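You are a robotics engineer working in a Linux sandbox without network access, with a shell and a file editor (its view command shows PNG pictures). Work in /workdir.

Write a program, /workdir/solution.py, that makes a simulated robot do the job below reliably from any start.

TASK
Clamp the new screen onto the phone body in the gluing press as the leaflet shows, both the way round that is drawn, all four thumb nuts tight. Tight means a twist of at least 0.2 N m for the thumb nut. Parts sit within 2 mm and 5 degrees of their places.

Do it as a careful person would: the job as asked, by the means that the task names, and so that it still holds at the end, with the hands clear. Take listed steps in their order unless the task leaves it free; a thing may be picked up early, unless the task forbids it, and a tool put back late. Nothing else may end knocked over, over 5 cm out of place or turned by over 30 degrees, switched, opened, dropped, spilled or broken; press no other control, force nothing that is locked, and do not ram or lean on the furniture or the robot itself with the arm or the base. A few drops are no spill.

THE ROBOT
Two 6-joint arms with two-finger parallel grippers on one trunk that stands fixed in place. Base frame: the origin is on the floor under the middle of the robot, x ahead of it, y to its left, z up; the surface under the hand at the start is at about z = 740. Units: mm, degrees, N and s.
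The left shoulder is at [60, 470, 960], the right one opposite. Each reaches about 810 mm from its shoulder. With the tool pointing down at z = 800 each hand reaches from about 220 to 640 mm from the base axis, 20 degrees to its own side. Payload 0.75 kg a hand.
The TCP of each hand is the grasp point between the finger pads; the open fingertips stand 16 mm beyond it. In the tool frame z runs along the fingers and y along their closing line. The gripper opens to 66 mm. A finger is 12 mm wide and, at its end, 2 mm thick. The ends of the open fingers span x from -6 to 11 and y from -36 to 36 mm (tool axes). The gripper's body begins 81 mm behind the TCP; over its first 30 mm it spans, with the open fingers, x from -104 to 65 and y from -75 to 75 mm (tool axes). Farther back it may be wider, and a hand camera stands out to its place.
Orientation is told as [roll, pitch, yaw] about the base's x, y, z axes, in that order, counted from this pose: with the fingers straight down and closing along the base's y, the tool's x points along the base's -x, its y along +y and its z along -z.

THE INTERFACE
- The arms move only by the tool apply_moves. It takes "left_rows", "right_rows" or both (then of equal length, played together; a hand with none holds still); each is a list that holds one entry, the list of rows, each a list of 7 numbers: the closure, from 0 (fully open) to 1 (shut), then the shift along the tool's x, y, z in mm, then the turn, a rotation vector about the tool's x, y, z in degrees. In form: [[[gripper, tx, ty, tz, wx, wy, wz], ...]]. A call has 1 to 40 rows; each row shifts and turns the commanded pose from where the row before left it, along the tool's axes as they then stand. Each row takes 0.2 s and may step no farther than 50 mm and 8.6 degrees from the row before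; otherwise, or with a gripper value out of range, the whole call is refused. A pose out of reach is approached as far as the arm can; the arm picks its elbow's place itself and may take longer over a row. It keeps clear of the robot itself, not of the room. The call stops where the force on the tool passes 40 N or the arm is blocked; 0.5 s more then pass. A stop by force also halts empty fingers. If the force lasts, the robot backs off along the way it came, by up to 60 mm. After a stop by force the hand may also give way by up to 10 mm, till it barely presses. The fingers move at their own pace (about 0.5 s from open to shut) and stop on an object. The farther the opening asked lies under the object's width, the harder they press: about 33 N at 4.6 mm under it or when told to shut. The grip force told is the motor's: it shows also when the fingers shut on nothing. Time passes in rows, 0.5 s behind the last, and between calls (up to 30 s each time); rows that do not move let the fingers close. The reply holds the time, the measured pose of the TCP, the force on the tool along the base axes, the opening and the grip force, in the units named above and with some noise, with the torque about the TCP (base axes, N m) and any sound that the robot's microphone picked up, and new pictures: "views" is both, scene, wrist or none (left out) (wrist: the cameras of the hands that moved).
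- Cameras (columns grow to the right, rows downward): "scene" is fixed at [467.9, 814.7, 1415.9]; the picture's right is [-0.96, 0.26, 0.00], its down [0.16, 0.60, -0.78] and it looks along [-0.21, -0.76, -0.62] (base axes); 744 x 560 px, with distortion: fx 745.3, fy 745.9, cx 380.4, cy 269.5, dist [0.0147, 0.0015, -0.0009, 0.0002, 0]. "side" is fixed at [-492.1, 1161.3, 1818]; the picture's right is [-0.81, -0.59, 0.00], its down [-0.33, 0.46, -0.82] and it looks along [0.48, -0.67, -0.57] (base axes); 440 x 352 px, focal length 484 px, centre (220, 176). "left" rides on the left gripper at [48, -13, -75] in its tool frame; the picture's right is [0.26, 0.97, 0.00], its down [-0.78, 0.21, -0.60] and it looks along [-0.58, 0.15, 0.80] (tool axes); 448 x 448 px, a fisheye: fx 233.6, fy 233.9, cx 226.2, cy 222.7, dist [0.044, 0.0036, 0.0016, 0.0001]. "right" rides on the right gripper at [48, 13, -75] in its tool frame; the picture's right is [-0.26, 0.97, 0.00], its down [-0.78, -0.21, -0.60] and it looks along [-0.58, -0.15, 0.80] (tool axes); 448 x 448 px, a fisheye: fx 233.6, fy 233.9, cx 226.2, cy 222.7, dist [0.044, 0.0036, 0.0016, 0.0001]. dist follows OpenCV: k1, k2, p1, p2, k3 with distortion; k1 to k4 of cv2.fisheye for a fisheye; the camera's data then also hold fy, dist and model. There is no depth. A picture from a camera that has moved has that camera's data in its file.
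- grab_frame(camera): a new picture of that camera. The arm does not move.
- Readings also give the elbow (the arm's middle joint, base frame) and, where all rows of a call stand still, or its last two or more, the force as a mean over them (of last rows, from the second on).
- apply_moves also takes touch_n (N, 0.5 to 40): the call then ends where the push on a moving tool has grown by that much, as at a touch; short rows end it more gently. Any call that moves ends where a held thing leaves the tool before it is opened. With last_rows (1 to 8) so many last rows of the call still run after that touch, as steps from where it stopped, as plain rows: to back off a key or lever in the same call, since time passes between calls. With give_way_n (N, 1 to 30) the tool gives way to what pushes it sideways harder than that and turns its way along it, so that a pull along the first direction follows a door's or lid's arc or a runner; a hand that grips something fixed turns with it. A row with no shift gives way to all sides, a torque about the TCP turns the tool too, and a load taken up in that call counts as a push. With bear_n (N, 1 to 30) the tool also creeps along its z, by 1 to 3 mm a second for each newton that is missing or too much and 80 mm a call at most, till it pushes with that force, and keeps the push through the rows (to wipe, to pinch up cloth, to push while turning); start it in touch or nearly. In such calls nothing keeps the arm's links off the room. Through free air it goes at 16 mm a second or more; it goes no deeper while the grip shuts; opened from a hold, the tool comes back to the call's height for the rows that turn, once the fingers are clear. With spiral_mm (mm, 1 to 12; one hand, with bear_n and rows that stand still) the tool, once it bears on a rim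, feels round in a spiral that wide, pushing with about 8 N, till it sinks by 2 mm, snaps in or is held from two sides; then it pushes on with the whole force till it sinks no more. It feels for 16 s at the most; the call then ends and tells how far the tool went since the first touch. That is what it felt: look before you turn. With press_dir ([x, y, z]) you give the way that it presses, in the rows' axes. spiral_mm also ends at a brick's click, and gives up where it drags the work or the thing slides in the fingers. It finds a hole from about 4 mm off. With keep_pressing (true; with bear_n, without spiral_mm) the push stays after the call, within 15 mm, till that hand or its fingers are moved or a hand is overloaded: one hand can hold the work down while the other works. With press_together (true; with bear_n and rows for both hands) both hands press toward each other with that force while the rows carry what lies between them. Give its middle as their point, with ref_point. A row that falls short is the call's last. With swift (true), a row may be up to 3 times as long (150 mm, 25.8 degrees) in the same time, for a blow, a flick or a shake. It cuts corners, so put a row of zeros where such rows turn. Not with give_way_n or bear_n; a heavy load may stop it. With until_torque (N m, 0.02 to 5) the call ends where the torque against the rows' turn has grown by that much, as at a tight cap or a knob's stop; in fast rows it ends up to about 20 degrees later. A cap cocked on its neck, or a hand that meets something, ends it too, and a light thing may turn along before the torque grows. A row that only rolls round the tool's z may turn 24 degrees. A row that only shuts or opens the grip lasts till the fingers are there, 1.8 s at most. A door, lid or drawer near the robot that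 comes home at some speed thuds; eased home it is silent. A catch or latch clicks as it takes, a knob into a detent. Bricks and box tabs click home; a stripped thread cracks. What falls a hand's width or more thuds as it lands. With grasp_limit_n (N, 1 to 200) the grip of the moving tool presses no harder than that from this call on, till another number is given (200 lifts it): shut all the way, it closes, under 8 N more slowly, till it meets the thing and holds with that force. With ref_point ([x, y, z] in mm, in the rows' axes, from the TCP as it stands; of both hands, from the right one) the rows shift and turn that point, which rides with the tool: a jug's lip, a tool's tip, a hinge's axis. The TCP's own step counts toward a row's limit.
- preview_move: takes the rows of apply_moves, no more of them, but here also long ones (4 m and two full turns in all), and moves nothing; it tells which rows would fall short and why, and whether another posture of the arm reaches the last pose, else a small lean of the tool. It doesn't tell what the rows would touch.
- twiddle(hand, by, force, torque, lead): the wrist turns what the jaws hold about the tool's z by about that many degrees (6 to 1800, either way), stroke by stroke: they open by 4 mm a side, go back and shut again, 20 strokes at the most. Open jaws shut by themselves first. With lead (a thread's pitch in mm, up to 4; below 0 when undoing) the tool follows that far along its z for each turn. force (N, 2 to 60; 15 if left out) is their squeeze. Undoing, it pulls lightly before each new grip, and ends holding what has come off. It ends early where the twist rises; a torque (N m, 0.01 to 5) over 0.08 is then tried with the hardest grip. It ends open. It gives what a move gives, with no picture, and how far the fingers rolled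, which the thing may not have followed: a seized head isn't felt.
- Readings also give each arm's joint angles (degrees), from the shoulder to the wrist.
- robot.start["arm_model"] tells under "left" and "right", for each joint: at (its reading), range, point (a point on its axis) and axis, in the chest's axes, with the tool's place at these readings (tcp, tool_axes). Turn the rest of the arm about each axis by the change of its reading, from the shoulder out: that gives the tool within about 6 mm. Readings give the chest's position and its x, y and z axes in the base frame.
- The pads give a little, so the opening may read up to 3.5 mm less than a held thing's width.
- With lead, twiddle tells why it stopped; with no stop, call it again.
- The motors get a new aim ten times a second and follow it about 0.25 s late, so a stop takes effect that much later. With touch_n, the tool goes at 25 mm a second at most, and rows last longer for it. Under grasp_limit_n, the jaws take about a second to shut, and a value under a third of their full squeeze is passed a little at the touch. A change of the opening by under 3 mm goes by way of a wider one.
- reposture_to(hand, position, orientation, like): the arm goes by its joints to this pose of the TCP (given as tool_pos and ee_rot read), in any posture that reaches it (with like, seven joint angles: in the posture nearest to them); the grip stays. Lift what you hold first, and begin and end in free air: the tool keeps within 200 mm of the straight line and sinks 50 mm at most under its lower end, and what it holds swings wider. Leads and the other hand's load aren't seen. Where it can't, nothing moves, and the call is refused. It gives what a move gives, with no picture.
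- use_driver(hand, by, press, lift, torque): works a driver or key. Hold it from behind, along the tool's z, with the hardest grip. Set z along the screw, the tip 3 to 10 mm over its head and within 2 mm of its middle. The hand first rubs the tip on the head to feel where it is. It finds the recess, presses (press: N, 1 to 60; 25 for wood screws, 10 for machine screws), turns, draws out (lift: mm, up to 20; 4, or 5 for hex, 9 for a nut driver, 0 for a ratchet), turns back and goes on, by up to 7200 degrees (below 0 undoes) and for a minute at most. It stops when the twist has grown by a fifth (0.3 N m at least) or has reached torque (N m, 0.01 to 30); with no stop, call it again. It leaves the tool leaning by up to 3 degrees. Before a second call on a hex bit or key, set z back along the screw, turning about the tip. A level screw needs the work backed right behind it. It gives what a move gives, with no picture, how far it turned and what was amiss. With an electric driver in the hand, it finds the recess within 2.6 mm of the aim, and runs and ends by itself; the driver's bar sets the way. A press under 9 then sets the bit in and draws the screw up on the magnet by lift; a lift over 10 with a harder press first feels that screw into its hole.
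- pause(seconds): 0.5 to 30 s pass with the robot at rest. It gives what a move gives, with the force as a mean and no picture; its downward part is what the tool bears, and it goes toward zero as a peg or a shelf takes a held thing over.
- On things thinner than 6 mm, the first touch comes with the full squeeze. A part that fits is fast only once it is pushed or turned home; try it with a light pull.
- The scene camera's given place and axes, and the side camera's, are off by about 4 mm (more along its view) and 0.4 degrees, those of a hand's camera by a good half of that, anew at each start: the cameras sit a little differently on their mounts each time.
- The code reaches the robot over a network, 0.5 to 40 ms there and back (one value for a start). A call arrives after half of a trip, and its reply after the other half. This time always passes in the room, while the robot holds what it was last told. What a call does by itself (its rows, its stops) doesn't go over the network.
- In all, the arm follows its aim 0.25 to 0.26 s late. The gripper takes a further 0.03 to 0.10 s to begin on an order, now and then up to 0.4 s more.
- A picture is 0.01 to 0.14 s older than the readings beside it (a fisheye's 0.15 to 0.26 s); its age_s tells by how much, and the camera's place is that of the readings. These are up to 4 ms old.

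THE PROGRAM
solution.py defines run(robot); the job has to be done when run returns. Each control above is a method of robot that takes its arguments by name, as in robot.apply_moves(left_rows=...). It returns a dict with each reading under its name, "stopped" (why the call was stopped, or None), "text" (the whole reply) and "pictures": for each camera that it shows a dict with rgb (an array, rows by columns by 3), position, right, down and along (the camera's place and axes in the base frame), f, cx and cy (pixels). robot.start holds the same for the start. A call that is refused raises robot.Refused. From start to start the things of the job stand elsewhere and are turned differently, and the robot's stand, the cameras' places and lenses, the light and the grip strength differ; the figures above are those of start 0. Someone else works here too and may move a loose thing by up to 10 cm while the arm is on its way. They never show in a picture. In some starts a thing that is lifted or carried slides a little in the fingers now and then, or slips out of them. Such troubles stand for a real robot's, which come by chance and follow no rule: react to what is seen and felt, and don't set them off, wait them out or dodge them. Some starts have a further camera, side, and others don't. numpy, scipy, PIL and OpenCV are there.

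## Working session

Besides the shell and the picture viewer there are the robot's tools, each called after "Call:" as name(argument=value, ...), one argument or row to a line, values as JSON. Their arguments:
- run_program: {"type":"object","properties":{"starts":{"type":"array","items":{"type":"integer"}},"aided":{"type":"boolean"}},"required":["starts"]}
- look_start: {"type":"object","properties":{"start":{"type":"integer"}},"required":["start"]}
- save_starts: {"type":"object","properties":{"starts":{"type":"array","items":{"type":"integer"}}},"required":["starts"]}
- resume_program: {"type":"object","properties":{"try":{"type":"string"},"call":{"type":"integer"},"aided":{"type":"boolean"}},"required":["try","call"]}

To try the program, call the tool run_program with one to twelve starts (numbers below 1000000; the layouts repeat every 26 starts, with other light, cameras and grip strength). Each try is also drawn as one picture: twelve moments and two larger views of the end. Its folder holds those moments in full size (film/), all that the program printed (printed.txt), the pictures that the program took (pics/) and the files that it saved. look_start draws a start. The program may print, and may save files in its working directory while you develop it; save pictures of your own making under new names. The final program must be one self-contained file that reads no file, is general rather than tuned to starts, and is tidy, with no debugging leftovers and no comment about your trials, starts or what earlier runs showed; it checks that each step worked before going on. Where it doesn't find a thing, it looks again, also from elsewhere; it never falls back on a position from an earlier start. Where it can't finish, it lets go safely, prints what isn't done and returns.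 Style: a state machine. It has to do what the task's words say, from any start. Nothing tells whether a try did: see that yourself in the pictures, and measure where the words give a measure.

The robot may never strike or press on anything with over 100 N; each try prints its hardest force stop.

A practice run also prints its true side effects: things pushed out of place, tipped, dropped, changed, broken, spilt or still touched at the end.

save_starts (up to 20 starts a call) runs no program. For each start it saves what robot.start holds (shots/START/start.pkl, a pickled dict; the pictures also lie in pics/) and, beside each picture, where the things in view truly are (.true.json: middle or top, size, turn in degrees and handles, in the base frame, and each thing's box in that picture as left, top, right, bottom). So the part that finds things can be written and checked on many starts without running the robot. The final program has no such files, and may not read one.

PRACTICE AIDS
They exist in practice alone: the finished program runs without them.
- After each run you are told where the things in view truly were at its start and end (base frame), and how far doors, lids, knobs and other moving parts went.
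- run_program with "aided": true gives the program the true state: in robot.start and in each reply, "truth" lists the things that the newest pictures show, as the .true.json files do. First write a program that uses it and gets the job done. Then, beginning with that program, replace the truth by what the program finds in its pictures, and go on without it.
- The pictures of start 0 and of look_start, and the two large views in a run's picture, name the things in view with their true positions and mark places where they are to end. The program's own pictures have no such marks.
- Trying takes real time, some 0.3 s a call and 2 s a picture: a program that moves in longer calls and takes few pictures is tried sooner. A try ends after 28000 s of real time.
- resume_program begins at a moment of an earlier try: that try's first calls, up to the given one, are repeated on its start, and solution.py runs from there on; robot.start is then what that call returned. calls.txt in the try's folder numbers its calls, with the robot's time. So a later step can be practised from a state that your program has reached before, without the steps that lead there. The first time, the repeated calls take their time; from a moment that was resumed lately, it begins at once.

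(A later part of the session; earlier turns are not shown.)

```bash
cd /workdir && cat src/h_plan.py src/e_kinds.py
```

```text
# ---------------------------------------------------------------- choosing grasps and ways

NEVER = 1000.0
NOTCH = 7.5 * DEG
LEANS = np.array([0, 7, -7, 14, -14, 21, -21, 27, -27, 33, -33, 39, -39, 45, -45]) * DEG


def slab(xs, ys, zs, gap=9):
    axes = [np.linspace(lo, hi, int((hi - lo) / gap) + 2) for lo, hi in (xs, ys)]
    return np.array(list(itertools.product(*axes, zs)))


def wireframe(pieces, gap):
    """Points along all the edges of convex pieces."""
    return np.vstack([Shape([piece], gap, 0).edges.point for piece in pieces] + list(pieces))


FINGER = np.vstack([wireframe(FINGER_PIECES[:1], 5), wireframe(FINGER_PIECES[1:], 12)])
PALM = np.vstack([slab((-22, 22), (-75, 75), (-78,)), slab((-104, 0), (-28, 28), (-81,)), slab((0, 68), (-32, 32), (-72,)),
                  slab((-125, 70), (-30, 30), (-125,), 30), slab((-30, 30), (-78, 78), (-120,), 25),
                  ring(55, -160, 12), ring(55, -200, 12)])


def hand_points(opening):
    return np.vstack([(FINGER + (0, opening / 2, 0)) * (1, s, 1) for s in (1, -1)] + [PALM])


def gape(width):
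    """How far the fingers open round a thing of this width."""
    return min(width + 13, WIDE)


def clearance(heights, poses, points):
    """For each pose, the least height of these points over the map."""
    p = points @ poses[:, :3, :3].transpose(0, 2, 1) + poses[:, None, :3, 3]
    spots = cells(p)
    return (p[..., 2] - heights[spots[..., 1], spots[..., 0]]).min(1)


@functools.lru_cache(None)
def grasps(kind):
    """The tool's pose in the thing's frame for each grip and lean, and the widths."""
    low, high = kind.band
    poses = []
    for (x, y, yaw, *_), lean in itertools.product(kind.grips, LEANS):
        depth = ((high - low) / 2 - 5 * abs(np.sin(lean))) / np.cos(lean)
        R = rz(yaw * DEG) @ ry(lean) @ DOWN
        poses.append(pose(R, (x, y, (low + high) / 2) - R @ (TIP - (1.5 * (kind is NUT), 0, depth))))
    return np.array(poses), np.repeat([grip[3] for grip in kind.grips], len(LEANS))


class Planner:
    """Judges tool poses against the arms' reach, a map of heights, and the poses where an arm came to grief."""

    def __init__(self, world, heights, mishaps):
        self.world, self.mishaps = world, mishaps
        self.tight, self.roomy = grown(heights, 1), grown(heights, 4)

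    def cost(self, side, poses, widths, floor):
        """What speaks against each of these tool poses: lean, wrist roll, stretch and lack of room."""
        cost = np.full(len(poses), np.inf)
        q = joints(side, poses) - self.world.error[side][:6]
        far = stretch(side, poses)
        able = (far < REACH) & (np.abs(q[:, 3]) < 100 * DEG) & (np.abs(q[:, 5]) < 165 * DEG) & (np.abs(q[:, 4] - 70 * DEG) < 48 * DEG)
        for width in np.unique(widths[able]):
            k = np.flatnonzero(able & (widths == width))
            points = hand_points(gape(width))
            tight, roomy = (clearance(np.where(h > floor + 1, h, 0), poses[k], points) for h in (self.tight, self.roomy))
            cost[k] = np.where(tight < 1, np.inf, (lean_of(poses[k]) / (20 * DEG)) ** 2 + (q[k, 5] / (200 * DEG)) ** 2
                               + np.clip((far[k] - REACH + 12) / 12, 0, 1) ** 2 + 1.5 * np.clip(1 - roomy / 10, 0, 1))
        for T in self.mishaps[side]:
            cost += 2 * ((np.hypot(*(poses[:, :2, 3] - T[:2, 3]).T) < 25) & (np.abs(poses[:, :3, :3] - T[:3, :3]).max((1, 2)) < 0.35))
        return cost + np.clip((q[:, 2] - 128 * DEG) / (5 * DEG), 0, None)

    def floor(self, kind, T):
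        """The height of what a thing at T rests on."""
        low, (column, row) = carry(T, kind.corners)[:, 2].min(), cells(T[:3, 3])
        return self.tight[row, column] if low < self.tight[row, column] < low + 8 else low

    def reaches(self, kind, T):
        """The cost of the tool's pose in each grasp of a thing at T, for each arm."""
        poses, widths = grasps(kind)
        return np.array([self.cost(side, T @ poses, widths, self.floor(kind, T)) for side in HANDS])

    def takes(self, kind, T):
        """The cost of each grasp for picking up a thing at T."""
        return self.reaches(kind, T) + np.repeat([grip[4] for grip in kind.grips], len(LEANS))

    def puts(self, kind, T):
        """The cost of each grasp for setting a thing down at T, turned as suits best."""
        if kind.period:
            return np.min([self.reaches(kind, T @ A) for A in kind.alike()], axis=0)
        costs = self.reaches(kind, T).reshape(2, -1, len(LEANS))
        cramped = 8 / np.maximum(np.isfinite(costs).sum(1), 1) * (kind is NUT)
        return np.tile(costs.min(1) + cramped, len(kind.grips))

    def best_hold(self, side, kind, T, hold, width):
        """The tool pose that sets a held thing down at T, and its cost."""
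        poses = np.array([T @ A @ inv(hold) for A in kind.alike()])
        cost = self.cost(side, poses, np.full(len(poses), width), self.floor(kind, T))
        return poses[cost.argmin()], cost.min()

    def stroke(self, side, T, hold):
        """The longest run of tool poses that turns a nut at T clockwise, each a notch on from the last."""
        poses = np.array([T @ pose(rz(-a)) @ inv(hold) for a in np.arange(0, 2 * np.pi - 0.01, NOTCH)])
        able = np.isfinite(self.cost(side, poses, np.full(len(poses), NUT_WIDTH), TABLE + 47))
        able, poses = (np.roll(v, -joints(side, poses)[:, 5].argmin(), 0) for v in (able, poses))
        runs = [list(run) for ok, run in itertools.groupby(range(len(poses)), able.__getitem__) if ok]
        return poses[max(runs, key=len, default=[])]

    def best_stroke(self, T, at_work):
        """The arm and hold that turn a nut at T farthest for their lean, and that stroke; the arm at work is preferred."""
        holds = [inv(grasp) for grasp in grasps(NUT)[0][:len(LEANS)]]
        return max(((side, hold, self.stroke(side, T, hold)) for side in HANDS for hold in holds),
                   key=lambda way: (len(way[2]) - 1) * (1.2 if way[0] == at_work else 1) / (1 + (lean_of(way[1]) / (25 * DEG)) ** 2))

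    def route(self, side, start, goal, points):
        """Poses that lead up, across and down to the goal with these points of the tool in the clear."""
        for z in np.arange(min(start[2, 3], goal[2, 3]), 1000, 6):
            a, b = (within_reach(side, shifted(T, max(0, z - T[2, 3]) * UP), REACH + 3) for T in (start, goal))
            if clearance(self.roomy, np.array([a, *way(side, a, b, 24)]), points).min() > 12:
                break
        return [T for T, end in ((a, start), (b, goal)) if T[2, 3] > end[2, 3] + 1] + [goal]


# ---------------------------------------------------------------- the things of the job

@dataclass(eq=False)
class Kind:
    """A kind of thing: its looks, the coloured patch that gives it away, and how it is gripped."""
    name: str
    shapes: tuple
    tint: str
    area: tuple             # the patch's least and greatest area
    period: float           # the turn after which the thing looks the same; 0 if it is round
    rest: float             # the likeliest height of its underside
    gate: float = 0.0       # the height in the press at which it meets what guides it
    grips: tuple = ()       # x, y and the tool's yaw (degrees) in the thing's frame, the width, and a cost
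    band: tuple = (0, 0)    # the heights on the thing between which the fingertips hold it
    squeeze: float = 200.0  # the hardest that the fingers may press it (N)
    pieces: list = None
    patch: list = None

    def __post_init__(self):
        self.pieces = self.pieces or [piece for shape in self.shapes for piece in shape.pieces]
        self.patch = self.patch or self.pieces
        self.corners = np.vstack(self.pieces)
        self.mark = np.vstack(self.patch).mean(0)
        self.radius = np.hypot(*self.corners[:, :2].T).max()
        self.small = self.radius < 30

    def __call__(self, eye):
        return Edges.join([shape(eye) for shape in self.shapes])

    def alike(self):
        """The turns that leave the thing as it was."""
        return [pose(rz(a)) for a in np.arange(0, 2 * np.pi - 0.01, self.period or 15 * DEG)]


def arrow(tip, foot, half, z):
    return np.array([(tip, 0, z), (foot, -half, z), (foot, half, z)], float)


def across(width, spots=(0, -14, 14, -26, 26)):
    return tuple((x, 0, yaw, width, abs(x) / 7) for x in spots for yaw in (0, 180))


def all_round(width, diagonal=0):
    """Grips of a round thing; the diagonal ones cost more if it rests on a square post."""
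    return tuple((0, 0, yaw, width, diagonal * (20 < yaw % 90 < 70)) for yaw in range(0, 360, 15))


QUARTERS = ((1, 1), (-1, 1), (-1, -1), (1, -1))
STUDS = [(92.0 * sx, 34.3 * sy) for sx, sy in QUARTERS]
BASE_TOP, PIN_TOP, BLOCK_TOP, STUD_TOP = 14.0, 22.5, 30.8, 54.7
POSTS = [prism(ring(r, BASE_TOP, 8, stud), top - BASE_TOP) for stud in STUDS for r, top in ((6.5, 34), (4, STUD_TOP))]
STUD_ENDS = [prism(ring(4, 46, 8, stud), STUD_TOP - 46) for stud in STUDS]
NUT_WIDTH, PITCH = 26.5, 1.25
BASE_ARROW, SCREEN_ARROW = arrow(-106.6, -84, 13.25, BASE_TOP), arrow(-46.7, -30.1, 10.05, 3)
BASE_RIM, BASE_MARK = drawn(oblong(220, 110, BASE_TOP), 2.5, (0, 0.6, 0)), drawn(BASE_ARROW, 1.5, (0, 0.15, 0))
LEG = np.array([(x, y, z) for x, z in ((0, 0), (13.1, 0), (13.1, 16.8), (1.7, 16.8), (0, 14.6)) for y in (-16, 13.1)])
BOARD = oblong(31.9, 46.9, 8, centre=(-41.3, 0))
HANDLE = prism(oblong(68, 15, 8), 23.5)
WASHER_RIM, WASHER_HOLE = drawn(ring(10, 3.8, 32), 2, (-0.25, 0.3, -0.1)), drawn(ring(4.4, 3.8, 16), 2, (0.25, -0.3, 0.1))

PRESS = Kind(
    "press", (flat(BASE_RIM, BASE_MARK),), "orange", (60, 520), 2 * np.pi, TABLE,
    pieces=[prism(oblong(220, 110, 0), BASE_TOP)] + POSTS, patch=[BASE_ARROW])
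BLOCK = Kind(
    "corner block", (Shape([LEG, LEG[:, [1, 0, 2]]], 1.2, (0.5, 0, 0),
                           [drawn(ring(2.7, 16.8, 12, hole), 2, (0.6, 0, 0)) for hole in ((8, -8), (-8, 8))]),),
    "black", (330, 1700), 2 * np.pi, 744, PIN_TOP, band=(4, 16.8),
    grips=tuple((x, y, yaw + flip, width, 0) for flip in (0, 180) for x, y, yaw, width in (
        (6.55, -1.45, 0, 29.1), (-1.45, 6.55, 90, 29.1), (6.55, -10, 90, 13.1), (-10, 6.55, 0, 13.1))))
PAD = Kind(
    "silicone pad", (Shape([prism(oblong(126.4, 58.3, 0, 3.5), 5)], 2.5, (0, 0.1, -0.05)),),
    "red", (3000, 11000), np.pi, 751, BLOCK_TOP, across(58), (0.5, 5))
BODY = Kind(
    "phone body", (Shape([prism(oblong(126.8, 58.4, 0, 5), 8)], 2.5, (0, 0.12, -0.1),
                         [drawn(BOARD, 2.5, (0, -0.15, 0)), drawn(oblong(60.5, 45.1, 8, centre=(9.05, 0)), 2.5, (0.4, 0, 0)),
                          drawn(oblong(13.8, 46.9, 8, centre=(50.4, 0)), 2.5, (0.4, 0, 0))]),),
    "green", (500, 2000), 2 * np.pi, 751, BLOCK_TOP, across(58), (1.5, 8), patch=[BOARD])
SCREEN = Kind(
    "screen", (Shape([prism(oblong(126, 58.1, 0, 5.5), 3)], 2.5, (-0.2, 0, 0),
                     [drawn(oblong(98.9, 52.3, 3, centre=(0.8, 0)), 2.5, (0.15, 0, 0)),
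                      drawn(SCREEN_ARROW, 1.5, (-0.2, 0.05, 0))]),),
    "orange", (60, 350), 2 * np.pi, 751, BLOCK_TOP, across(58), (-0.7, 3), patch=[SCREEN_ARROW])
PLATE = Kind(
    "pressure plate", (Shape([prism(oblong(212, 94, 0), 8)], 3, (0.3, -1.0, 0),
                             [drawn(ring(4.6, 8, 10, stud), 3, (-0.3, 1.0, 0)) for stud in STUDS]),
                       Shape([HANDLE], 2, (0.3, 0, 0))),
    "black", (750, 4500), np.pi, 741, STUD_TOP, across(15, (0,)), (13, 31.5), patch=[HANDLE])
WASHER = Kind(
    "washer", (flat(WASHER_RIM, WASHER_HOLE),),
    "white", (150, 520), 0, 749, STUD_TOP, all_round(20, 3), (-1.5, 3.8), 14, pieces=[prism(ring(10, 0), 3.8)])
NUT = Kind(
    "thumb nut", (Shape([prism(ring(13.25, 6), 8.2), prism(ring(7.3, 0, 16), 6)], 1.7, (0, 0.1, -0.1),
                        [drawn(ring(4.3, 14.2, 16), 2, (0.3, 0, 0))]),),
    "brass", (280, 1100), 0, 743, STUD_TOP, all_round(NUT_WIDTH), (3.5, 14.2))
PARTS = (BLOCK, PAD, BODY, SCREEN, PLATE, WASHER, NUT)


def washer_in_shade(eye):
    """All of a washer's edges that show; between the fingers it may be lighter or darker than its ground."""
    rim, hole = (edges.moved(pose(p=(0, 0, -3.8)), 0) for edges in (WASHER_RIM, WASHER_HOLE))
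    sight = hole.point + (eye - hole.point) * 3.8 / eye[2]
    return Edges.join([WASHER_RIM, WASHER_HOLE, rim[((eye - rim.point) * rim.outward).sum(1) > 15],
                       hole[np.hypot(*sight[:, :2].T) < 3.9]]).moved(np.eye(4), (0.35, 0.45, 0.2))


@dataclass(eq=False)
class Thing:
    """A loose part in the room's frame, or a part's place in the press's frame."""
    kind: Kind
    pose: np.ndarray
    merit: float = 0.0
    fallen: bool = False


# The leaflet's steps, each with its places in the press, whose arrow points along -x.
STEPS = (
    [Thing(BLOCK, pose(rz(k * np.pi / 2), (63.4 * sx, 29.4 * sy, BASE_TOP))) for k, (sx, sy) in enumerate(QUARTERS)],
    [Thing(PAD, pose(p=(0, 0, BASE_TOP)))],
    [Thing(BODY, pose(p=(0, 0, 19)))],
    [Thing(SCREEN, pose(p=(0, 0, 27)))],
    [Thing(PAD, pose(p=(0, 0, 30)))],
    [Thing(PLATE, pose(p=(0, 0, 35)))],
    [Thing(WASHER, pose(p=(*stud, 43))) for stud in STUDS],
    [Thing(NUT, pose(p=(*stud, 47))) for stud in STUDS],
)


# What shows of the parts once the plate is on: edges as seen from an eye, and their step in colour.
UNDER_GLASS = {
    BLOCK: [(Shape(BLOCK.pieces, 5, 0), (0.9, 0, 0))],
    PAD: [(flat(drawn(oblong(126.4, 58.3, 5), 5, 0)), (0, 0.45, 0))],
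    PLATE: [(flat(drawn(oblong(212, 94, 8), 5, 0)), (0, -0.8, 0)), (Shape([HANDLE], 4, 0), (0.3, 0, 0))],
    WASHER: [(flat(WASHER_RIM[::2]), (0, 0.55, 0))],
}


def assembly(placed, glass):
    """The press with these parts in it, and with the plate over it at the pose glass, or None."""
    solids = [(None, planes_of(post)) for post in POSTS]
    solids += [(t, planes_of(carry(t.pose, piece))) for t in placed for piece in (t.kind.patch if t.kind is PLATE else t.kind.pieces)]
    pane = None if glass is None else planes_of(carry(glass, PLATE.pieces[0]))

    def edges(eye):
        parts = [(None, BASE_RIM), (None, BASE_MARK)]
        if pane is not None:
            bare, dimmed = (crossing(pane, BASE_RIM.point, eye, margin) for margin in (1.5, -1.5))
            parts = [(None, BASE_RIM[bare < 0]), (None, BASE_RIM[dimmed > 0].moved(np.eye(4), (0, 1.2, 0))),
                     (None, BASE_MARK.moved(np.eye(4), (0, 0.35, 0)))]
            parts += [(t, shape(carry(inv(t.pose), eye)).moved(t.pose, step))
                      for t in placed for shape, step in UNDER_GLASS.get(t.kind, ())]
        return Edges.join([part[np.all([crossing(planes, part.point, eye, 1.0) < 3.5 for t, planes in solids
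                                        if t is None or t is not owner], 0)] for owner, part in parts])

    return replace(PRESS, shapes=(edges,))
```

Call:
run_program(
  starts=[21,3,24],
  aided=true,
)

```text
start 21: the program ran to its end; ended at 1831 s after 1134 calls; force stops 0; side effects: none; picture: runs/016_start21/film.png
truly, at the start (base frame, mm): press base middle [434.0, 59.0, 767.0], turned -93.0 degrees; corner block middle [280.0, -99.0, 753.0], turned -90.0 degrees; nylon washer middle [281.0, -162.0, 755.0], turned -90.0 degrees; corner block middle [410.0, -228.0, 753.0], turned 15.0 degrees; nylon washer middle [347.0, -162.0, 755.0], turned -90.0 degrees; corner block middle [414.0, -101.0, 753.0], turned 90.0 degrees; nylon washer middle [413.0, -162.0, 755.0], turned -90.0 degrees; corner block middle [583.0, -249.0, 748.0], turned -91.0 degrees; nylon washer middle [479.0, -162.0, 755.0], turned -90.0 degrees; silicone pad middle [306.0, 335.0, 755.0], turned -2.0 degrees; silicone pad middle [460.0, 329.0, 755.0], turned -2.0 degrees; phone body middle [457.0, 239.0, 757.0], turned 178.0 degrees; new screen middle [303.0, 245.0, 754.0], turned 178.0 degrees; pressure plate middle [277.0, 74.0, 756.0], turned -92.0 degrees; thumb nut middle [468.0, -231.0, 750.0], turned -124.0 degrees; thumb nut middle [270.0, -213.0, 752.0], turned 167.0 degrees
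truly, at the end (base frame, mm): press base middle [430.0, 59.0, 767.0], turned -93.0 degrees; corner block middle [404.0, 123.0, 762.0], turned 87.0 degrees; nylon washer middle [468.0, 150.0, 785.0], turned -101.0 degrees; corner block middle [456.0, -4.0, 762.0], turned -93.0 degrees; nylon washer middle [401.0, 154.0, 785.0], turned -71.0 degrees; corner block middle [399.0, -1.0, 762.0], turned 177.0 degrees; nylon washer middle [393.0, -30.0, 785.0], turned -70.0 degrees; corner block middle [461.0, 121.0, 762.0], turned -2.0 degrees; nylon washer middle [460.0, -33.0, 785.0], turned -74.0 degrees; silicone pad middle [429.0, 59.0, 772.0], turned -93.0 degrees; silicone pad middle [429.0, 60.0, 756.0], turned -93.0 degrees; phone body middle [431.0, 60.0, 763.0], turned -92.0 degrees; new screen middle [430.0, 59.0, 768.0], turned -93.0 degrees; pressure plate middle [431.0, 60.0, 791.0], turned -93.0 degrees; thumb nut middle [460.0, -34.0, 794.0], turned 114.0 degrees; thumb nut middle [400.0, 153.0, 794.0], turned 15.0 degrees
cpu 154 s

start 3: the program ran to its end; ended at 1347 s after 664 calls; force stops 0; side effects: none; picture: runs/016_start3/film.png
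truly, at the start (base frame, mm): press base middle [465.0, 22.0, 767.0], turned -87.0 degrees; corner block middle [286.0, -277.0, 753.0], turned 137.0 degrees; nylon washer middle [281.0, -212.0, 755.0], turned -90.0 degrees; corner block middle [441.0, -303.0, 748.0], turned -27.0 degrees; nylon washer middle [347.0, -212.0, 755.0], turned -90.0 degrees; corner block middle [359.0, -300.0, 748.0], turned 57.0 degrees; nylon washer middle [413.0, -212.0, 755.0], turned -90.0 degrees; corner block middle [426.0, -128.0, 753.0], turned -29.0 degrees; nylon washer middle [479.0, -212.0, 755.0], turned -90.0 degrees; silicone pad middle [308.0, 275.0, 755.0], turned 0.0 degrees; silicone pad middle [462.0, 275.0, 755.0], turned 0.0 degrees; phone body middle [462.0, 185.0, 757.0], turned -180.0 degrees; new screen middle [308.0, 185.0, 754.0], turned -180.0 degrees; pressure plate middle [267.0, 12.0, 756.0], turned -88.0 degrees; thumb nut middle [617.0, -313.0, 747.0], turned -114.0 degrees; thumb nut middle [552.0, -288.0, 747.0], turned 148.0 degrees
truly, at the end (base frame, mm): press base middle [462.0, 25.0, 767.0], turned -90.0 degrees; corner block middle [433.0, 88.0, 762.0], turned 90.0 degrees; nylon washer middle [495.0, 117.0, 785.0], turned 23.0 degrees; corner block middle [490.0, -37.0, 762.0], turned -90.0 degrees; nylon washer middle [495.0, -67.0, 785.0], turned -72.0 degrees; corner block middle [433.0, -37.0, 762.0], turned -180.0 degrees; nylon washer middle [428.0, -67.0, 785.0], turned 116.0 degrees; corner block middle [489.0, 88.0, 762.0], turned 0.0 degrees; nylon washer middle [428.0, 117.0, 785.0], turned -42.0 degrees; silicone pad middle [462.0, 25.0, 772.0], turned 90.0 degrees; silicone pad middle [461.0, 26.0, 756.0], turned -90.0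 degrees; phone body middle [461.0, 26.0, 763.0], turned -90.0 degrees; new screen middle [462.0, 26.0, 768.0], turned -90.0 degrees; pressure plate middle [461.0, 25.0, 791.0], turned -90.0 degrees; thumb nut middle [617.0, -313.0, 747.0], turned -114.0 degrees; thumb nut middle [556.0, -285.0, 747.0], turned 147.0 degrees
274 567s TROUBLE the washer is not in the fingers
398 829s TROUBLE the washer is not where it was
409 847s TROUBLE the right arm was stopped: stopped in row 1 (right hand): the held thing left the tool; the commanded pose is now the measured one
Not done: 4 x thumb nut
cpu 255 s

start 24: the program ran to its end; ended at 993 s after 561 calls; force stops 5, the hardest at 57 N; side effects: kp leaflet was pushed out of place; kp scrap was pushed out of place; picture: runs/016_start24/film.png
truly, at the start (base frame, mm): press base middle [431.0, 118.0, 767.0], turned -90.0 degrees; corner block middle [269.0, -52.0, 753.0], turned 66.0 degrees; nylon washer middle [285.0, -119.0, 755.0], turned -90.0 degrees; corner block middle [272.0, -167.0, 753.0], turned 89.0 degrees; nylon washer middle [351.0, -119.0, 755.0], turned -90.0 degrees; corner block middle [346.0, -72.0, 753.0], turned 85.0 degrees; nylon washer middle [417.0, -120.0, 755.0], turned -90.0 degrees; corner block middle [459.0, -80.0, 753.0], turned -168.0 degrees; nylon washer middle [483.0, -120.0, 755.0], turned -90.0 degrees; silicone pad middle [305.0, 369.0, 755.0], turned 4.0 degrees; silicone pad middle [458.0, 379.0, 755.0], turned 4.0 degrees; phone body middle [465.0, 290.0, 757.0], turned -176.0 degrees; new screen middle [311.0, 279.0, 754.0], turned -176.0 degrees; pressure plate middle [270.0, 92.0, 756.0], turned -88.0 degrees; thumb nut middle [333.0,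 -188.0, 750.0], turned 153.0 degrees; thumb nut middle [659.0, -161.0, 747.0], turned 78.0 degrees
truly, at the end (base frame, mm): press base middle [421.0, 115.0, 767.0], turned -93.0 degrees; corner block middle [452.0, 176.0, 762.0], turned -5.0 degrees; nylon washer middle [392.0, 209.0, 785.0], turned -68.0 degrees; corner block middle [446.0, 52.0, 762.0], turned -93.0 degrees; nylon washer middle [459.0, 205.0, 785.0], turned -66.0 degrees; corner block middle [396.0, 179.0, 762.0], turned 86.0 degrees; nylon washer middle [383.0, 25.0, 785.0], turned -54.0 degrees; corner block middle [390.0, 55.0, 762.0], turned 178.0 degrees; nylon washer middle [450.0, 22.0, 785.0], turned -61.0 degrees; silicone pad middle [422.0, 116.0, 772.0], turned -92.0 degrees; silicone pad middle [420.0, 116.0, 756.0], turned -93.0 degrees; phone body middle [420.0, 116.0, 763.0], turned -93.0 degrees; new screen middle [420.0, 115.0, 768.0], turned -93.0 degrees; pressure plate middle [420.0, 116.0, 791.0], turned 87.0 degrees; thumb nut middle [382.0, 25.0, 795.0], turned 175.0 degrees; thumb nut middle [664.0, -162.0, 747.0], turned 77.0 degrees
205 325s TROUBLE the pressure plate is not where it was
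442 744s TROUBLE the left arm was stopped: stopped in row 5 (left hand): the held thing left the tool; the commanded pose is now the measured one
459 775s TROUBLE the right arm was stopped: stopped in row 17 (right hand): the force on the tool passed its limit at 43 N (the readings are from after the stop); the commanded pose is now the measured one
463 780s TROUBLE the right arm was stopped: stopped in row 6 (right hand): the force on the tool passed its limit at 45 N (the readings are from after the stop); the commanded pose is now the measured one
467 785s TROUBLE the right arm was stopped: stopped in row 6 (right hand): the force on the tool passed its limit at 57 N (the readings are from after the stop); the commanded pose is now the measured one
471 796s TROUBLE the right arm was stopped: stopped in row 36 (right hand): the force on the tool passed its limit at 40 N (the readings are from after the stop); the commanded pose is now the measured one
475 808s TROUBLE the right arm was stopped: stopped in row 35 (right hand): the force on the tool passed its limit at 40 N (the readings are from after the stop); the commanded pose is now the measured one
504 857s TROUBLE the thumb nut is out of reach
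508 876s TROUBLE the thumb nut is not where it was
Not done: 4 x thumb nut
cpu 111 s
```

```bash
cd /workdir && grep -n "STATE\|TROUBLE\|snug\|stroke of\|first stroke\|pulled" runs/016_start21/notes.txt | awk -F: '{print $2}' | sed -n '70,200p' | cut -c1-140
```

```text
375 576s STATE check
375 576s STATE choose
375 576s STATE approach
376 579s STATE grasp
382 587s STATE insert
396 603s STATE check
396 603s STATE choose
396 603s STATE approach
398 611s STATE grasp
404 619s STATE insert
448 684s STATE insert
485 740s STATE lay_down
493 751s STATE approach
494 754s STATE grasp
502 764s STATE insert
545 824s STATE insert
584 882s STATE lay_down
592 893s STATE approach
593 896s STATE grasp
599 903s STATE insert
616 925s STATE check
618 928s STATE seek
621 935s STATE choose
621 935s STATE approach
622 941s STATE seek
625 950s STATE choose
625 950s STATE approach
626 956s STATE seek
629 965s STATE choose
629 965s STATE approach
630 969s STATE seek
633 976s STATE choose
633 976s STATE approach
634 980s STATE grasp
640 987s STATE insert
660 1009s STATE check
660 1009s STATE choose
660 1009s STATE approach
662 1015s STATE grasp
669 1023s STATE lay_down
678 1033s STATE approach
680 1040s STATE grasp
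688 1049s STATE insert
698 1073s    first stroke 44 [-1.52  0.73  4.06] 0.01
699 1074s    pulled up 0.81 23.90
702 1077s STATE check
702 1077s STATE choose
702 1077s STATE screw
702 1077s    stroke of 44 left lean 0 [-92.  -34.3]
736 1162s    snug -0.17 91.60
740 1166s STATE choose
740 1166s STATE approach
742 1175s STATE grasp
752 1186s STATE lay_down
762 1198s STATE approach
764 1205s STATE grasp
773 1214s STATE insert
785 1242s    first stroke 44 [ 1.05 -0.78  3.39] 0.01
786 1243s    pulled up 1.42 23.90
789 1246s STATE check
789 1246s STATE choose
789 1246s STATE screw
789 1246s    stroke of 44 left lean 0 [-92.   34.3]
824 1332s    snug -0.14 89.75
828 1336s STATE choose
828 1336s STATE approach
830 1344s STATE grasp
838 1353s STATE insert
856 1385s    first stroke 44 [-0.52 -1.86  2.22] 0.03
857 1386s    pulled up 1.83 24.10
860 1388s STATE check
860 1388s STATE choose
860 1388s STATE screw
860 1388s    stroke of 44 right lean 0 [ 92.  -34.3]
895 1471s    snug -0.10 76.42
899 1476s STATE choose
899 1476s STATE approach
900 1480s STATE grasp
908 1488s STATE insert
917 1510s    first stroke 22 [ 0.52 -2.4  -0.09] -0.01
918 1511s    pulled up 0.23 24.00
921 1514s STATE check
921 1514s STATE choose
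921 1514s STATE screw
921 1514s    stroke of 22 right lean 7 [92.  34.3]
998 1667s    snug -0.07 47.09
1002 1671s STATE choose
1002 1671s STATE tighten
1002 1671s    stroke of 22 right lean 7 [92.  34.3]
1027 1696s STATE choose
1027 1696s STATE tighten
1027 1696s    stroke of 44 left lean 0 [-92.  -34.3]
1055 1727s STATE choose
1055 1727s STATE tighten
1055 1727s    stroke of 44 left lean 0 [-92.   34.3]
1070 1742s STATE choose
1070 1742s STATE tighten
1070 1742s    stroke of 44 right lean 0 [ 92.  -34.3]
1093 1774s STATE choose
1093 1774s STATE tighten
1093 1774s    stroke of 22 right lean 7 [92.  34.3]
1104 1788s STATE choose
1104 1788s STATE tighten
1104 1788s    stroke of 44 left lean 0 [-92.  -34.3]
1116 1808s STATE choose
1116 1808s STATE tighten
1116 1808s    stroke of 44 left lean 0 [-92.   34.3]
1133 1826s STATE choose
1133 1826s STATE finish
```

View /workdir/runs/016_start21/film.png

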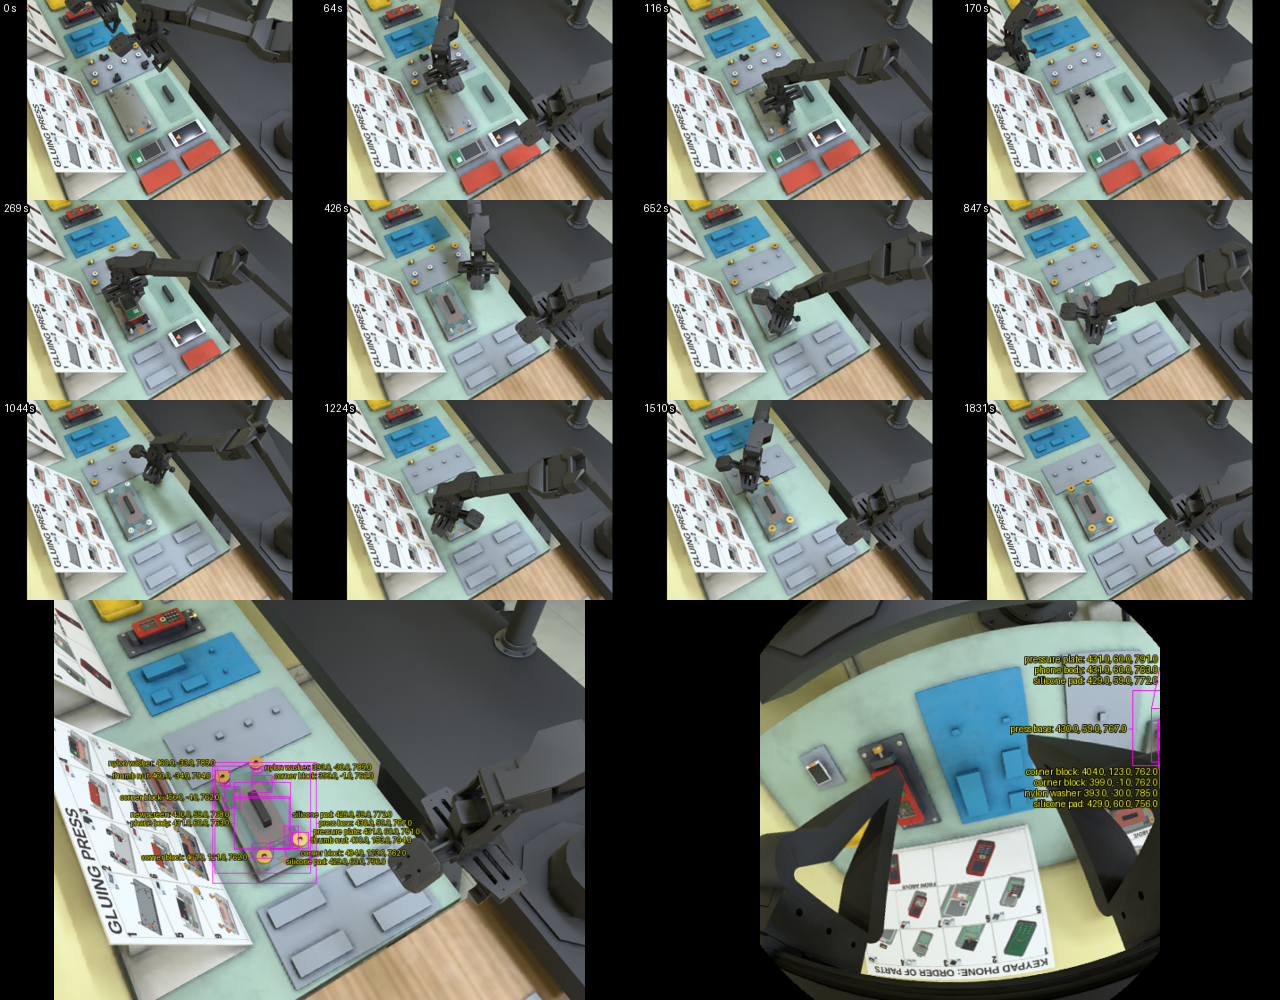

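```bash
cd /workdir && for s in 21 3 24; do ls -la --time-style=full-iso runs/016_start$s | cut -c30-120; ls --time-style=full-iso -l runs/016_start$s/pics | sed -n '2p;$p' | cut -c30-120; ls runs/016_start$s/pics | wc -l; done; nproc
```

```text
 4096 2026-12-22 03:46:02.088356247 +0000 .
 4096 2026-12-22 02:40:58.376221708 +0000 ..
27690 1970-01-01 00:00:00.000000000 +0000 calls.txt
 4096 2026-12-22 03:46:01.828356238 +0000 film
34440 1970-01-01 00:00:00.000000000 +0000 film.png
41956 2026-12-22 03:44:22.816352826 +0000 keep.pkl
05054 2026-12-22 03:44:56.736353995 +0000 log.pkl
87198 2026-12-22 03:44:51.456353813 +0000 notes.txt
20480 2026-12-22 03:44:22.237014250 +0000 pics
   10 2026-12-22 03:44:56.744353995 +0000 printed.txt
47859 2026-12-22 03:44:51.472353813 +0000 snap.pkl
93284 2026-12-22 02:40:57.789113990 +0000 solution.py
69 1970-01-01 00:00:00.000000000 +0000 000_left.json
46 1970-01-01 00:00:00.000000000 +0000 984_right.png
412

 4096 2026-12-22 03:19:35.860301579 +0000 .
 4096 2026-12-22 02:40:58.376221708 +0000 ..
15943 1970-01-01 00:00:00.000000000 +0000 calls.txt
 4096 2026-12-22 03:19:35.744301575 +0000 film
49874 1970-01-01 00:00:00.000000000 +0000 film.png
17939 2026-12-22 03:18:11.288298664 +0000 keep.pkl
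88144 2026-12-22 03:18:33.804498027 +0000 log.pkl
59129 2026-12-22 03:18:30.772299336 +0000 notes.txt
20480 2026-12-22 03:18:10.882444515 +0000 pics
  280 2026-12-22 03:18:33.808299440 +0000 printed.txt
20810 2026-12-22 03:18:30.784299336 +0000 snap.pkl
93284 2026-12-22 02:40:58.386282189 +0000 solution.py
67 1970-01-01 00:00:00.000000000 +0000 000_left.json
06 1970-01-01 00:00:00.000000000 +0000 710_right.png
400

 4096 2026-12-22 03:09:50.296281398 +0000 .
 4096 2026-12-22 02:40:58.376221708 +0000 ..
13319 1970-01-01 00:00:00.000000000 +0000 calls.txt
 4096 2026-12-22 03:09:50.204281395 +0000 film
03655 1970-01-01 00:00:00.000000000 +0000 film.png
58749 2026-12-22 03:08:39.096278944 +0000 keep.pkl
88465 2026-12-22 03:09:02.088279736 +0000 log.pkl
49055 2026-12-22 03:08:55.332279503 +0000 notes.txt
12288 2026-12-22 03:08:38.740789064 +0000 pics
 1362 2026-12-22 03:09:02.088279736 +0000 printed.txt
72729 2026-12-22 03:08:55.348279504 +0000 snap.pkl
93284 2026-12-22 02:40:56.576807075 +0000 solution.py
69 1970-01-01 00:00:00.000000000 +0000 000_left.json
27 1970-01-01 00:00:00.000000000 +0000 607_right.png
286
2
```

```bash
cd /workdir && awk '$1>=1002' runs/016_start21/notes.txt | grep -v "aim\|lower" | cut -c1-130 | head -120
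```

```text
1002 1671s STATE choose
1002 1671s STATE tighten
1002 1671s    stroke of 22 right lean 7 [92.  34.3]
1003 1677s    follow press 0.69 231 [-1.17 -1.42 -0.24 -0.12  0.   -0.23]
1003 1677s    check thumb nut 0.61 45 [ 0.62 -1.03  0.16  0.54  0.44 -0.  ]
1008 1682s    tighten 0.0 0.24 [ 0.16 -0.75 -0.06  0.11 -0.52  1.56] -81.48 25.90
1009 1683s    tighten 3.0 0.22 [ 0.16 -1.12  0.68  0.12 -1.09  1.63] -80.27 25.90
1010 1684s    tighten 4.3 0.21 [ 0.14 -1.07  0.54  0.21 -1.05  1.15] -78.29 25.90
1011 1684s    tighten 5.8 0.18 [ 0.21 -0.58 -0.5  -0.03 -0.23  1.2 ] -76.81 25.90
1012 1685s    tighten 7.4 0.15 [ 0.15 -1.02  0.37  0.13 -0.91  1.28] -75.09 25.90
1013 1686s    tighten 9.2 0.11 [ 0.12 -0.87  0.02  0.23 -0.58  0.85] -72.60 25.80
1014 1686s    tighten 11.3 0.09 [ 0.16 -0.76 -0.32  0.01 -0.26  0.74] -70.14 25.40
1015 1687s    tighten 13.7 0.06 [ 0.09 -1.23  0.56  0.1  -0.88  0.4 ] -67.20 25.70
1016 1688s    tighten 16.3 -0.00 [ 0.12 -1.11  0.19 -0.06 -0.53  0.05] -64.00 25.30
1017 1689s    tighten 19.2 -0.10 [ 0.12 -1.22  0.36 -0.09 -0.65 -0.3 ] -60.28 24.40
1018 1689s    tighten 22.5 0.04 [ 0.18 -1.31  0.44 -0.32 -0.67  0.7 ] -57.24 23.90
1019 1690s    tighten 26.5 0.18 [ 0.13 -1.3   0.4  -0.21 -0.59  1.34] -54.81 23.90
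1020 1691s    tighten 29.5 0.25 [ 0.08 -1.44  0.68 -0.09 -0.78  1.84] -53.47 24.10
1021 1692s    tighten 31.3 0.26 [ 0.02 -1.02 -0.18  0.09  0.    1.75] -52.08 24.10
1022 1692s    tighten 32.6 0.26 [ 0.06 -1.14  0.06 -0.05 -0.22  2.2 ] -51.31 24.10
1023 1693s    tighten 33.8 0.28 [ 0.09 -1.26  0.27 -0.08 -0.43  2.15] -50.09 24.10
1024 1694s    tighten 34.9 0.27 [ 0.   -1.25  0.23  0.16 -0.32  1.81] -48.72 24.10
1027 1696s STATE choose
1027 1696s STATE tighten
1027 1696s    stroke of 44 left lean 0 [-92.  -34.3]
1029 1706s    follow press 0.55 163 [ 0.39 -2.93 -0.85 -0.35 -0.16  0.17]
1029 1706s    check thumb nut 0.78 58 [ 0.4  -0.49  1.44  0.34  0.4  -0.  ]
1035 1712s    tighten 0.0 0.23 [ 0.01 -0.24 -0.38 -0.05  0.27  2.07] -158.99 25.70
1036 1713s    tighten 3.3 0.27 [ 0.01 -0.25 -0.35 -0.05  0.24  1.99] -157.49 25.70
1037 1713s    tighten 4.7 0.27 [ 0.02 -0.26 -0.33 -0.05  0.21  1.78] -156.19 25.70
1038 1714s    tighten 5.8 0.23 [ 0.02 -0.28 -0.32 -0.05  0.2   1.96] -155.29 25.70
1039 1715s    tighten 6.9 0.23 [-0.01 -0.25 -0.38  0.01  0.29  2.12] -154.03 25.80
1040 1716s    tighten 8.3 0.24 [ 0.03 -0.24 -0.39 -0.1   0.31  1.74] -152.23 25.80
1041 1716s    tighten 9.7 0.26 [ 0.03 -0.26 -0.39 -0.1   0.3   1.46] -150.61 25.80
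1042 1717s    tighten 11.1 0.22 [ 0.03 -0.26 -0.38 -0.1   0.27  1.63] -149.61 25.80
1043 1718s    tighten 12.2 0.21 [ 0.03 -0.28 -0.35 -0.1   0.23  1.44] -147.91 25.80
1044 1718s    tighten 13.7 0.18 [ 0.   -0.27 -0.4  -0.03  0.32  1.35] -146.24 25.80
1045 1719s    tighten 15.3 0.15 [-0.   -0.27 -0.39 -0.03  0.29  1.38] -144.43 25.70
1046 1720s    tighten 17.2 0.13 [ 0.03 -0.26 -0.42 -0.12  0.34  1.26] -142.22 25.60
1047 1721s    tighten 19.3 0.07 [ 0.02 -0.28 -0.39 -0.12  0.28  1.2 ] -139.90 25.70
1048 1721s    tighten 21.5 0.04 [ 0.05 -0.26 -0.46 -0.21  0.34  0.75] -136.68 24.90
1049 1722s    tighten 24.3 -0.15 [-0.07 -0.3  -0.38  0.13  0.24 -0.56] -132.36 24.50
1050 1723s    tighten 27.3 0.08 [-0.05 -0.29 -0.42  0.05  0.29  0.71] -129.62 24.50
1051 1724s    tighten 31.3 0.21 [-0.04 -0.27 -0.47 -0.03  0.35  1.45] -127.67 24.40
1052 1724s    tighten 34.0 0.26 [-0.05 -0.26 -0.47 -0.03  0.34  1.94] -126.56 24.10
1055 1727s STATE choose
1055 1727s STATE tighten
1055 1727s    stroke of 44 left lean 0 [-92.   34.3]
1056 1730s    follow press 0.61 225 [-0.17 -2.88 -1.19  0.02  0.18  0.01]
1056 1730s    check thumb nut 0.77 57 [ 0.17 -0.29  2.14  0.02  0.07 -0.  ]
1062 1736s    tighten 0.0 0.27 [ 0.17 -0.23 -0.53  0.19  0.3   1.67] -161.94 25.80
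1063 1736s    tighten 3.1 0.26 [ 0.17 -0.24 -0.52  0.19  0.28  1.97] -161.14 25.80
1064 1737s    tighten 4.2 0.25 [ 0.16 -0.24 -0.53  0.19  0.27  1.84] -159.83 25.80
1065 1738s    tighten 5.4 0.27 [ 0.18 -0.31 -0.39  0.15  0.09  1.53] -158.27 25.80
1066 1738s    tighten 6.6 0.24 [ 0.17 -0.31 -0.4   0.15  0.1   1.52] -157.16 25.90
1067 1739s    tighten 7.7 0.26 [ 0.17 -0.32 -0.39  0.15  0.08  1.76] -156.06 25.90
1070 1742s STATE choose
1070 1742s STATE tighten
1070 1742s    stroke of 44 right lean 0 [ 92.  -34.3]
1073 1757s    follow press 0.44 129 [-0.2  -0.96  0.56  0.   -0.02 -0.03]
1073 1757s    check thumb nut 0.72 53 [ 0.42 -0.61  0.48  0.17  0.23 -0.  ]
1079 1763s    tighten 0.0 0.13 [ 0.06 -0.48 -0.42 -0.04  0.    1.2 ] -162.75 25.90
1080 1764s    tighten 2.9 0.10 [ 0.07 -0.48 -0.44 -0.05  0.04  1.11] -160.36 25.60
1081 1764s    tighten 5.2 -0.04 [ 0.14 -0.52 -0.34 -0.07  0.11  0.2 ] -156.93 25.10
1082 1765s    tighten 7.7 0.07 [ 0.13 -0.52 -0.35 -0.07  0.01  0.45] -153.52 25.00
1083 1766s    tighten 11.3 -0.03 [ 0.11 -0.48 -0.44  0.09  0.21  0.11] -150.45 24.30
1084 1767s    tighten 14.1 0.07 [ 0.07 -0.49 -0.41  0.09  0.05  0.98] -147.72 24.50
1085 1767s    tighten 17.7 0.18 [ 0.07 -0.49 -0.45  0.14  0.15  1.55] -145.50 24.20
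1086 1768s    tighten 20.4 0.21 [ 0.05 -0.48 -0.46  0.16  0.12  1.82] -143.97 24.20
1087 1769s    tighten 22.2 0.26 [ 0.07 -0.46 -0.51  0.11  0.18  2.23] -142.80 24.20
1088 1770s    tighten 23.8 0.26 [ 0.06 -0.49 -0.44  0.14  0.1   2.21] -141.59 24.20
1089 1770s    tighten 25.0 0.29 [ 0.08 -0.47 -0.49  0.09  0.15  2.18] -140.42 24.20
1090 1771s    tighten 26.1 0.30 [ 0.07 -0.5  -0.42  0.12  0.06  2.06] -139.30 24.20
1093 1774s STATE choose
1093 1774s STATE tighten
1093 1774s    stroke of 22 right lean 7 [92.  34.3]
1094 1778s    follow press 0.70 225 [-0.52 -0.98 -0.47  0.03 -0.11 -0.18]
1094 1778s    check thumb nut 0.74 55 [ 0.59 -0.93  0.23  0.51  0.57 -0.  ]
1098 1782s    tighten 0.0 0.29 [ 0.13 -1.6   0.23  0.18 -0.45  2.18] -82.04 25.50
1099 1783s    tighten 2.7 0.34 [ 0.12 -1.8   0.64  0.22 -0.77  2.24] -81.12 25.50
1100 1784s    tighten 3.7 0.26 [ 0.11 -1.64  0.31  0.25 -0.55  1.85] -79.76 25.60
1101 1784s    tighten 4.7 0.35 [ 0.1  -1.79  0.58  0.3  -0.71  2.07] -78.84 25.60
1104 1788s STATE choose
1104 1788s STATE tighten
1104 1788s    stroke of 44 left lean 0 [-92.  -34.3]
1106 1799s    follow press 0.58 169 [ 0.43 -2.58 -0.38 -0.33 -0.19  0.19]
1106 1799s    check thumb nut 0.80 59 [ 0.51 -0.53  1.42  0.34  0.27  0.  ]
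1113 1806s    tighten 0.0 0.36 [ 0.02 -0.26 -0.22  0.03  0.15  2.55] -159.68 25.30
1116 1808s STATE choose
1116 1808s STATE tighten
1116 1808s    stroke of 44 left lean 0 [-92.   34.3]
1117 1810s    follow press 0.61 218 [-0.24 -1.58 -1.45  0.14  0.13 -0.1 ]
1117 1810s    check thumb nut 0.76 56 [ 0.4  -0.23  2.35 -0.    0.2  -0.  ]
1126 1819s    tighten 0.0 0.35 [ 0.01 -0.59 -0.14 -0.23 -0.01  2.63] -162.98 25.10
1127 1820s    tighten 2.9 0.31 [-0.03 -0.64 -0.03 -0.11 -0.09  2.35] -161.69 25.30
1128 1821s    tighten 3.9 0.32 [-0.02 -0.66 -0.   -0.11 -0.12  2.55] -160.89 25.30
1129 1822s    tighten 4.9 0.20 [ 0.01 -0.64 -0.05 -0.16  0.03  1.9 ] -159.24 25.40
1130 1822s    tighten 5.9 0.30 [ 0.02 -0.58 -0.14 -0.11  0.13  2.47] -158.12 25.40
1133 1826s STATE choose
1133 1826s STATE finish
```

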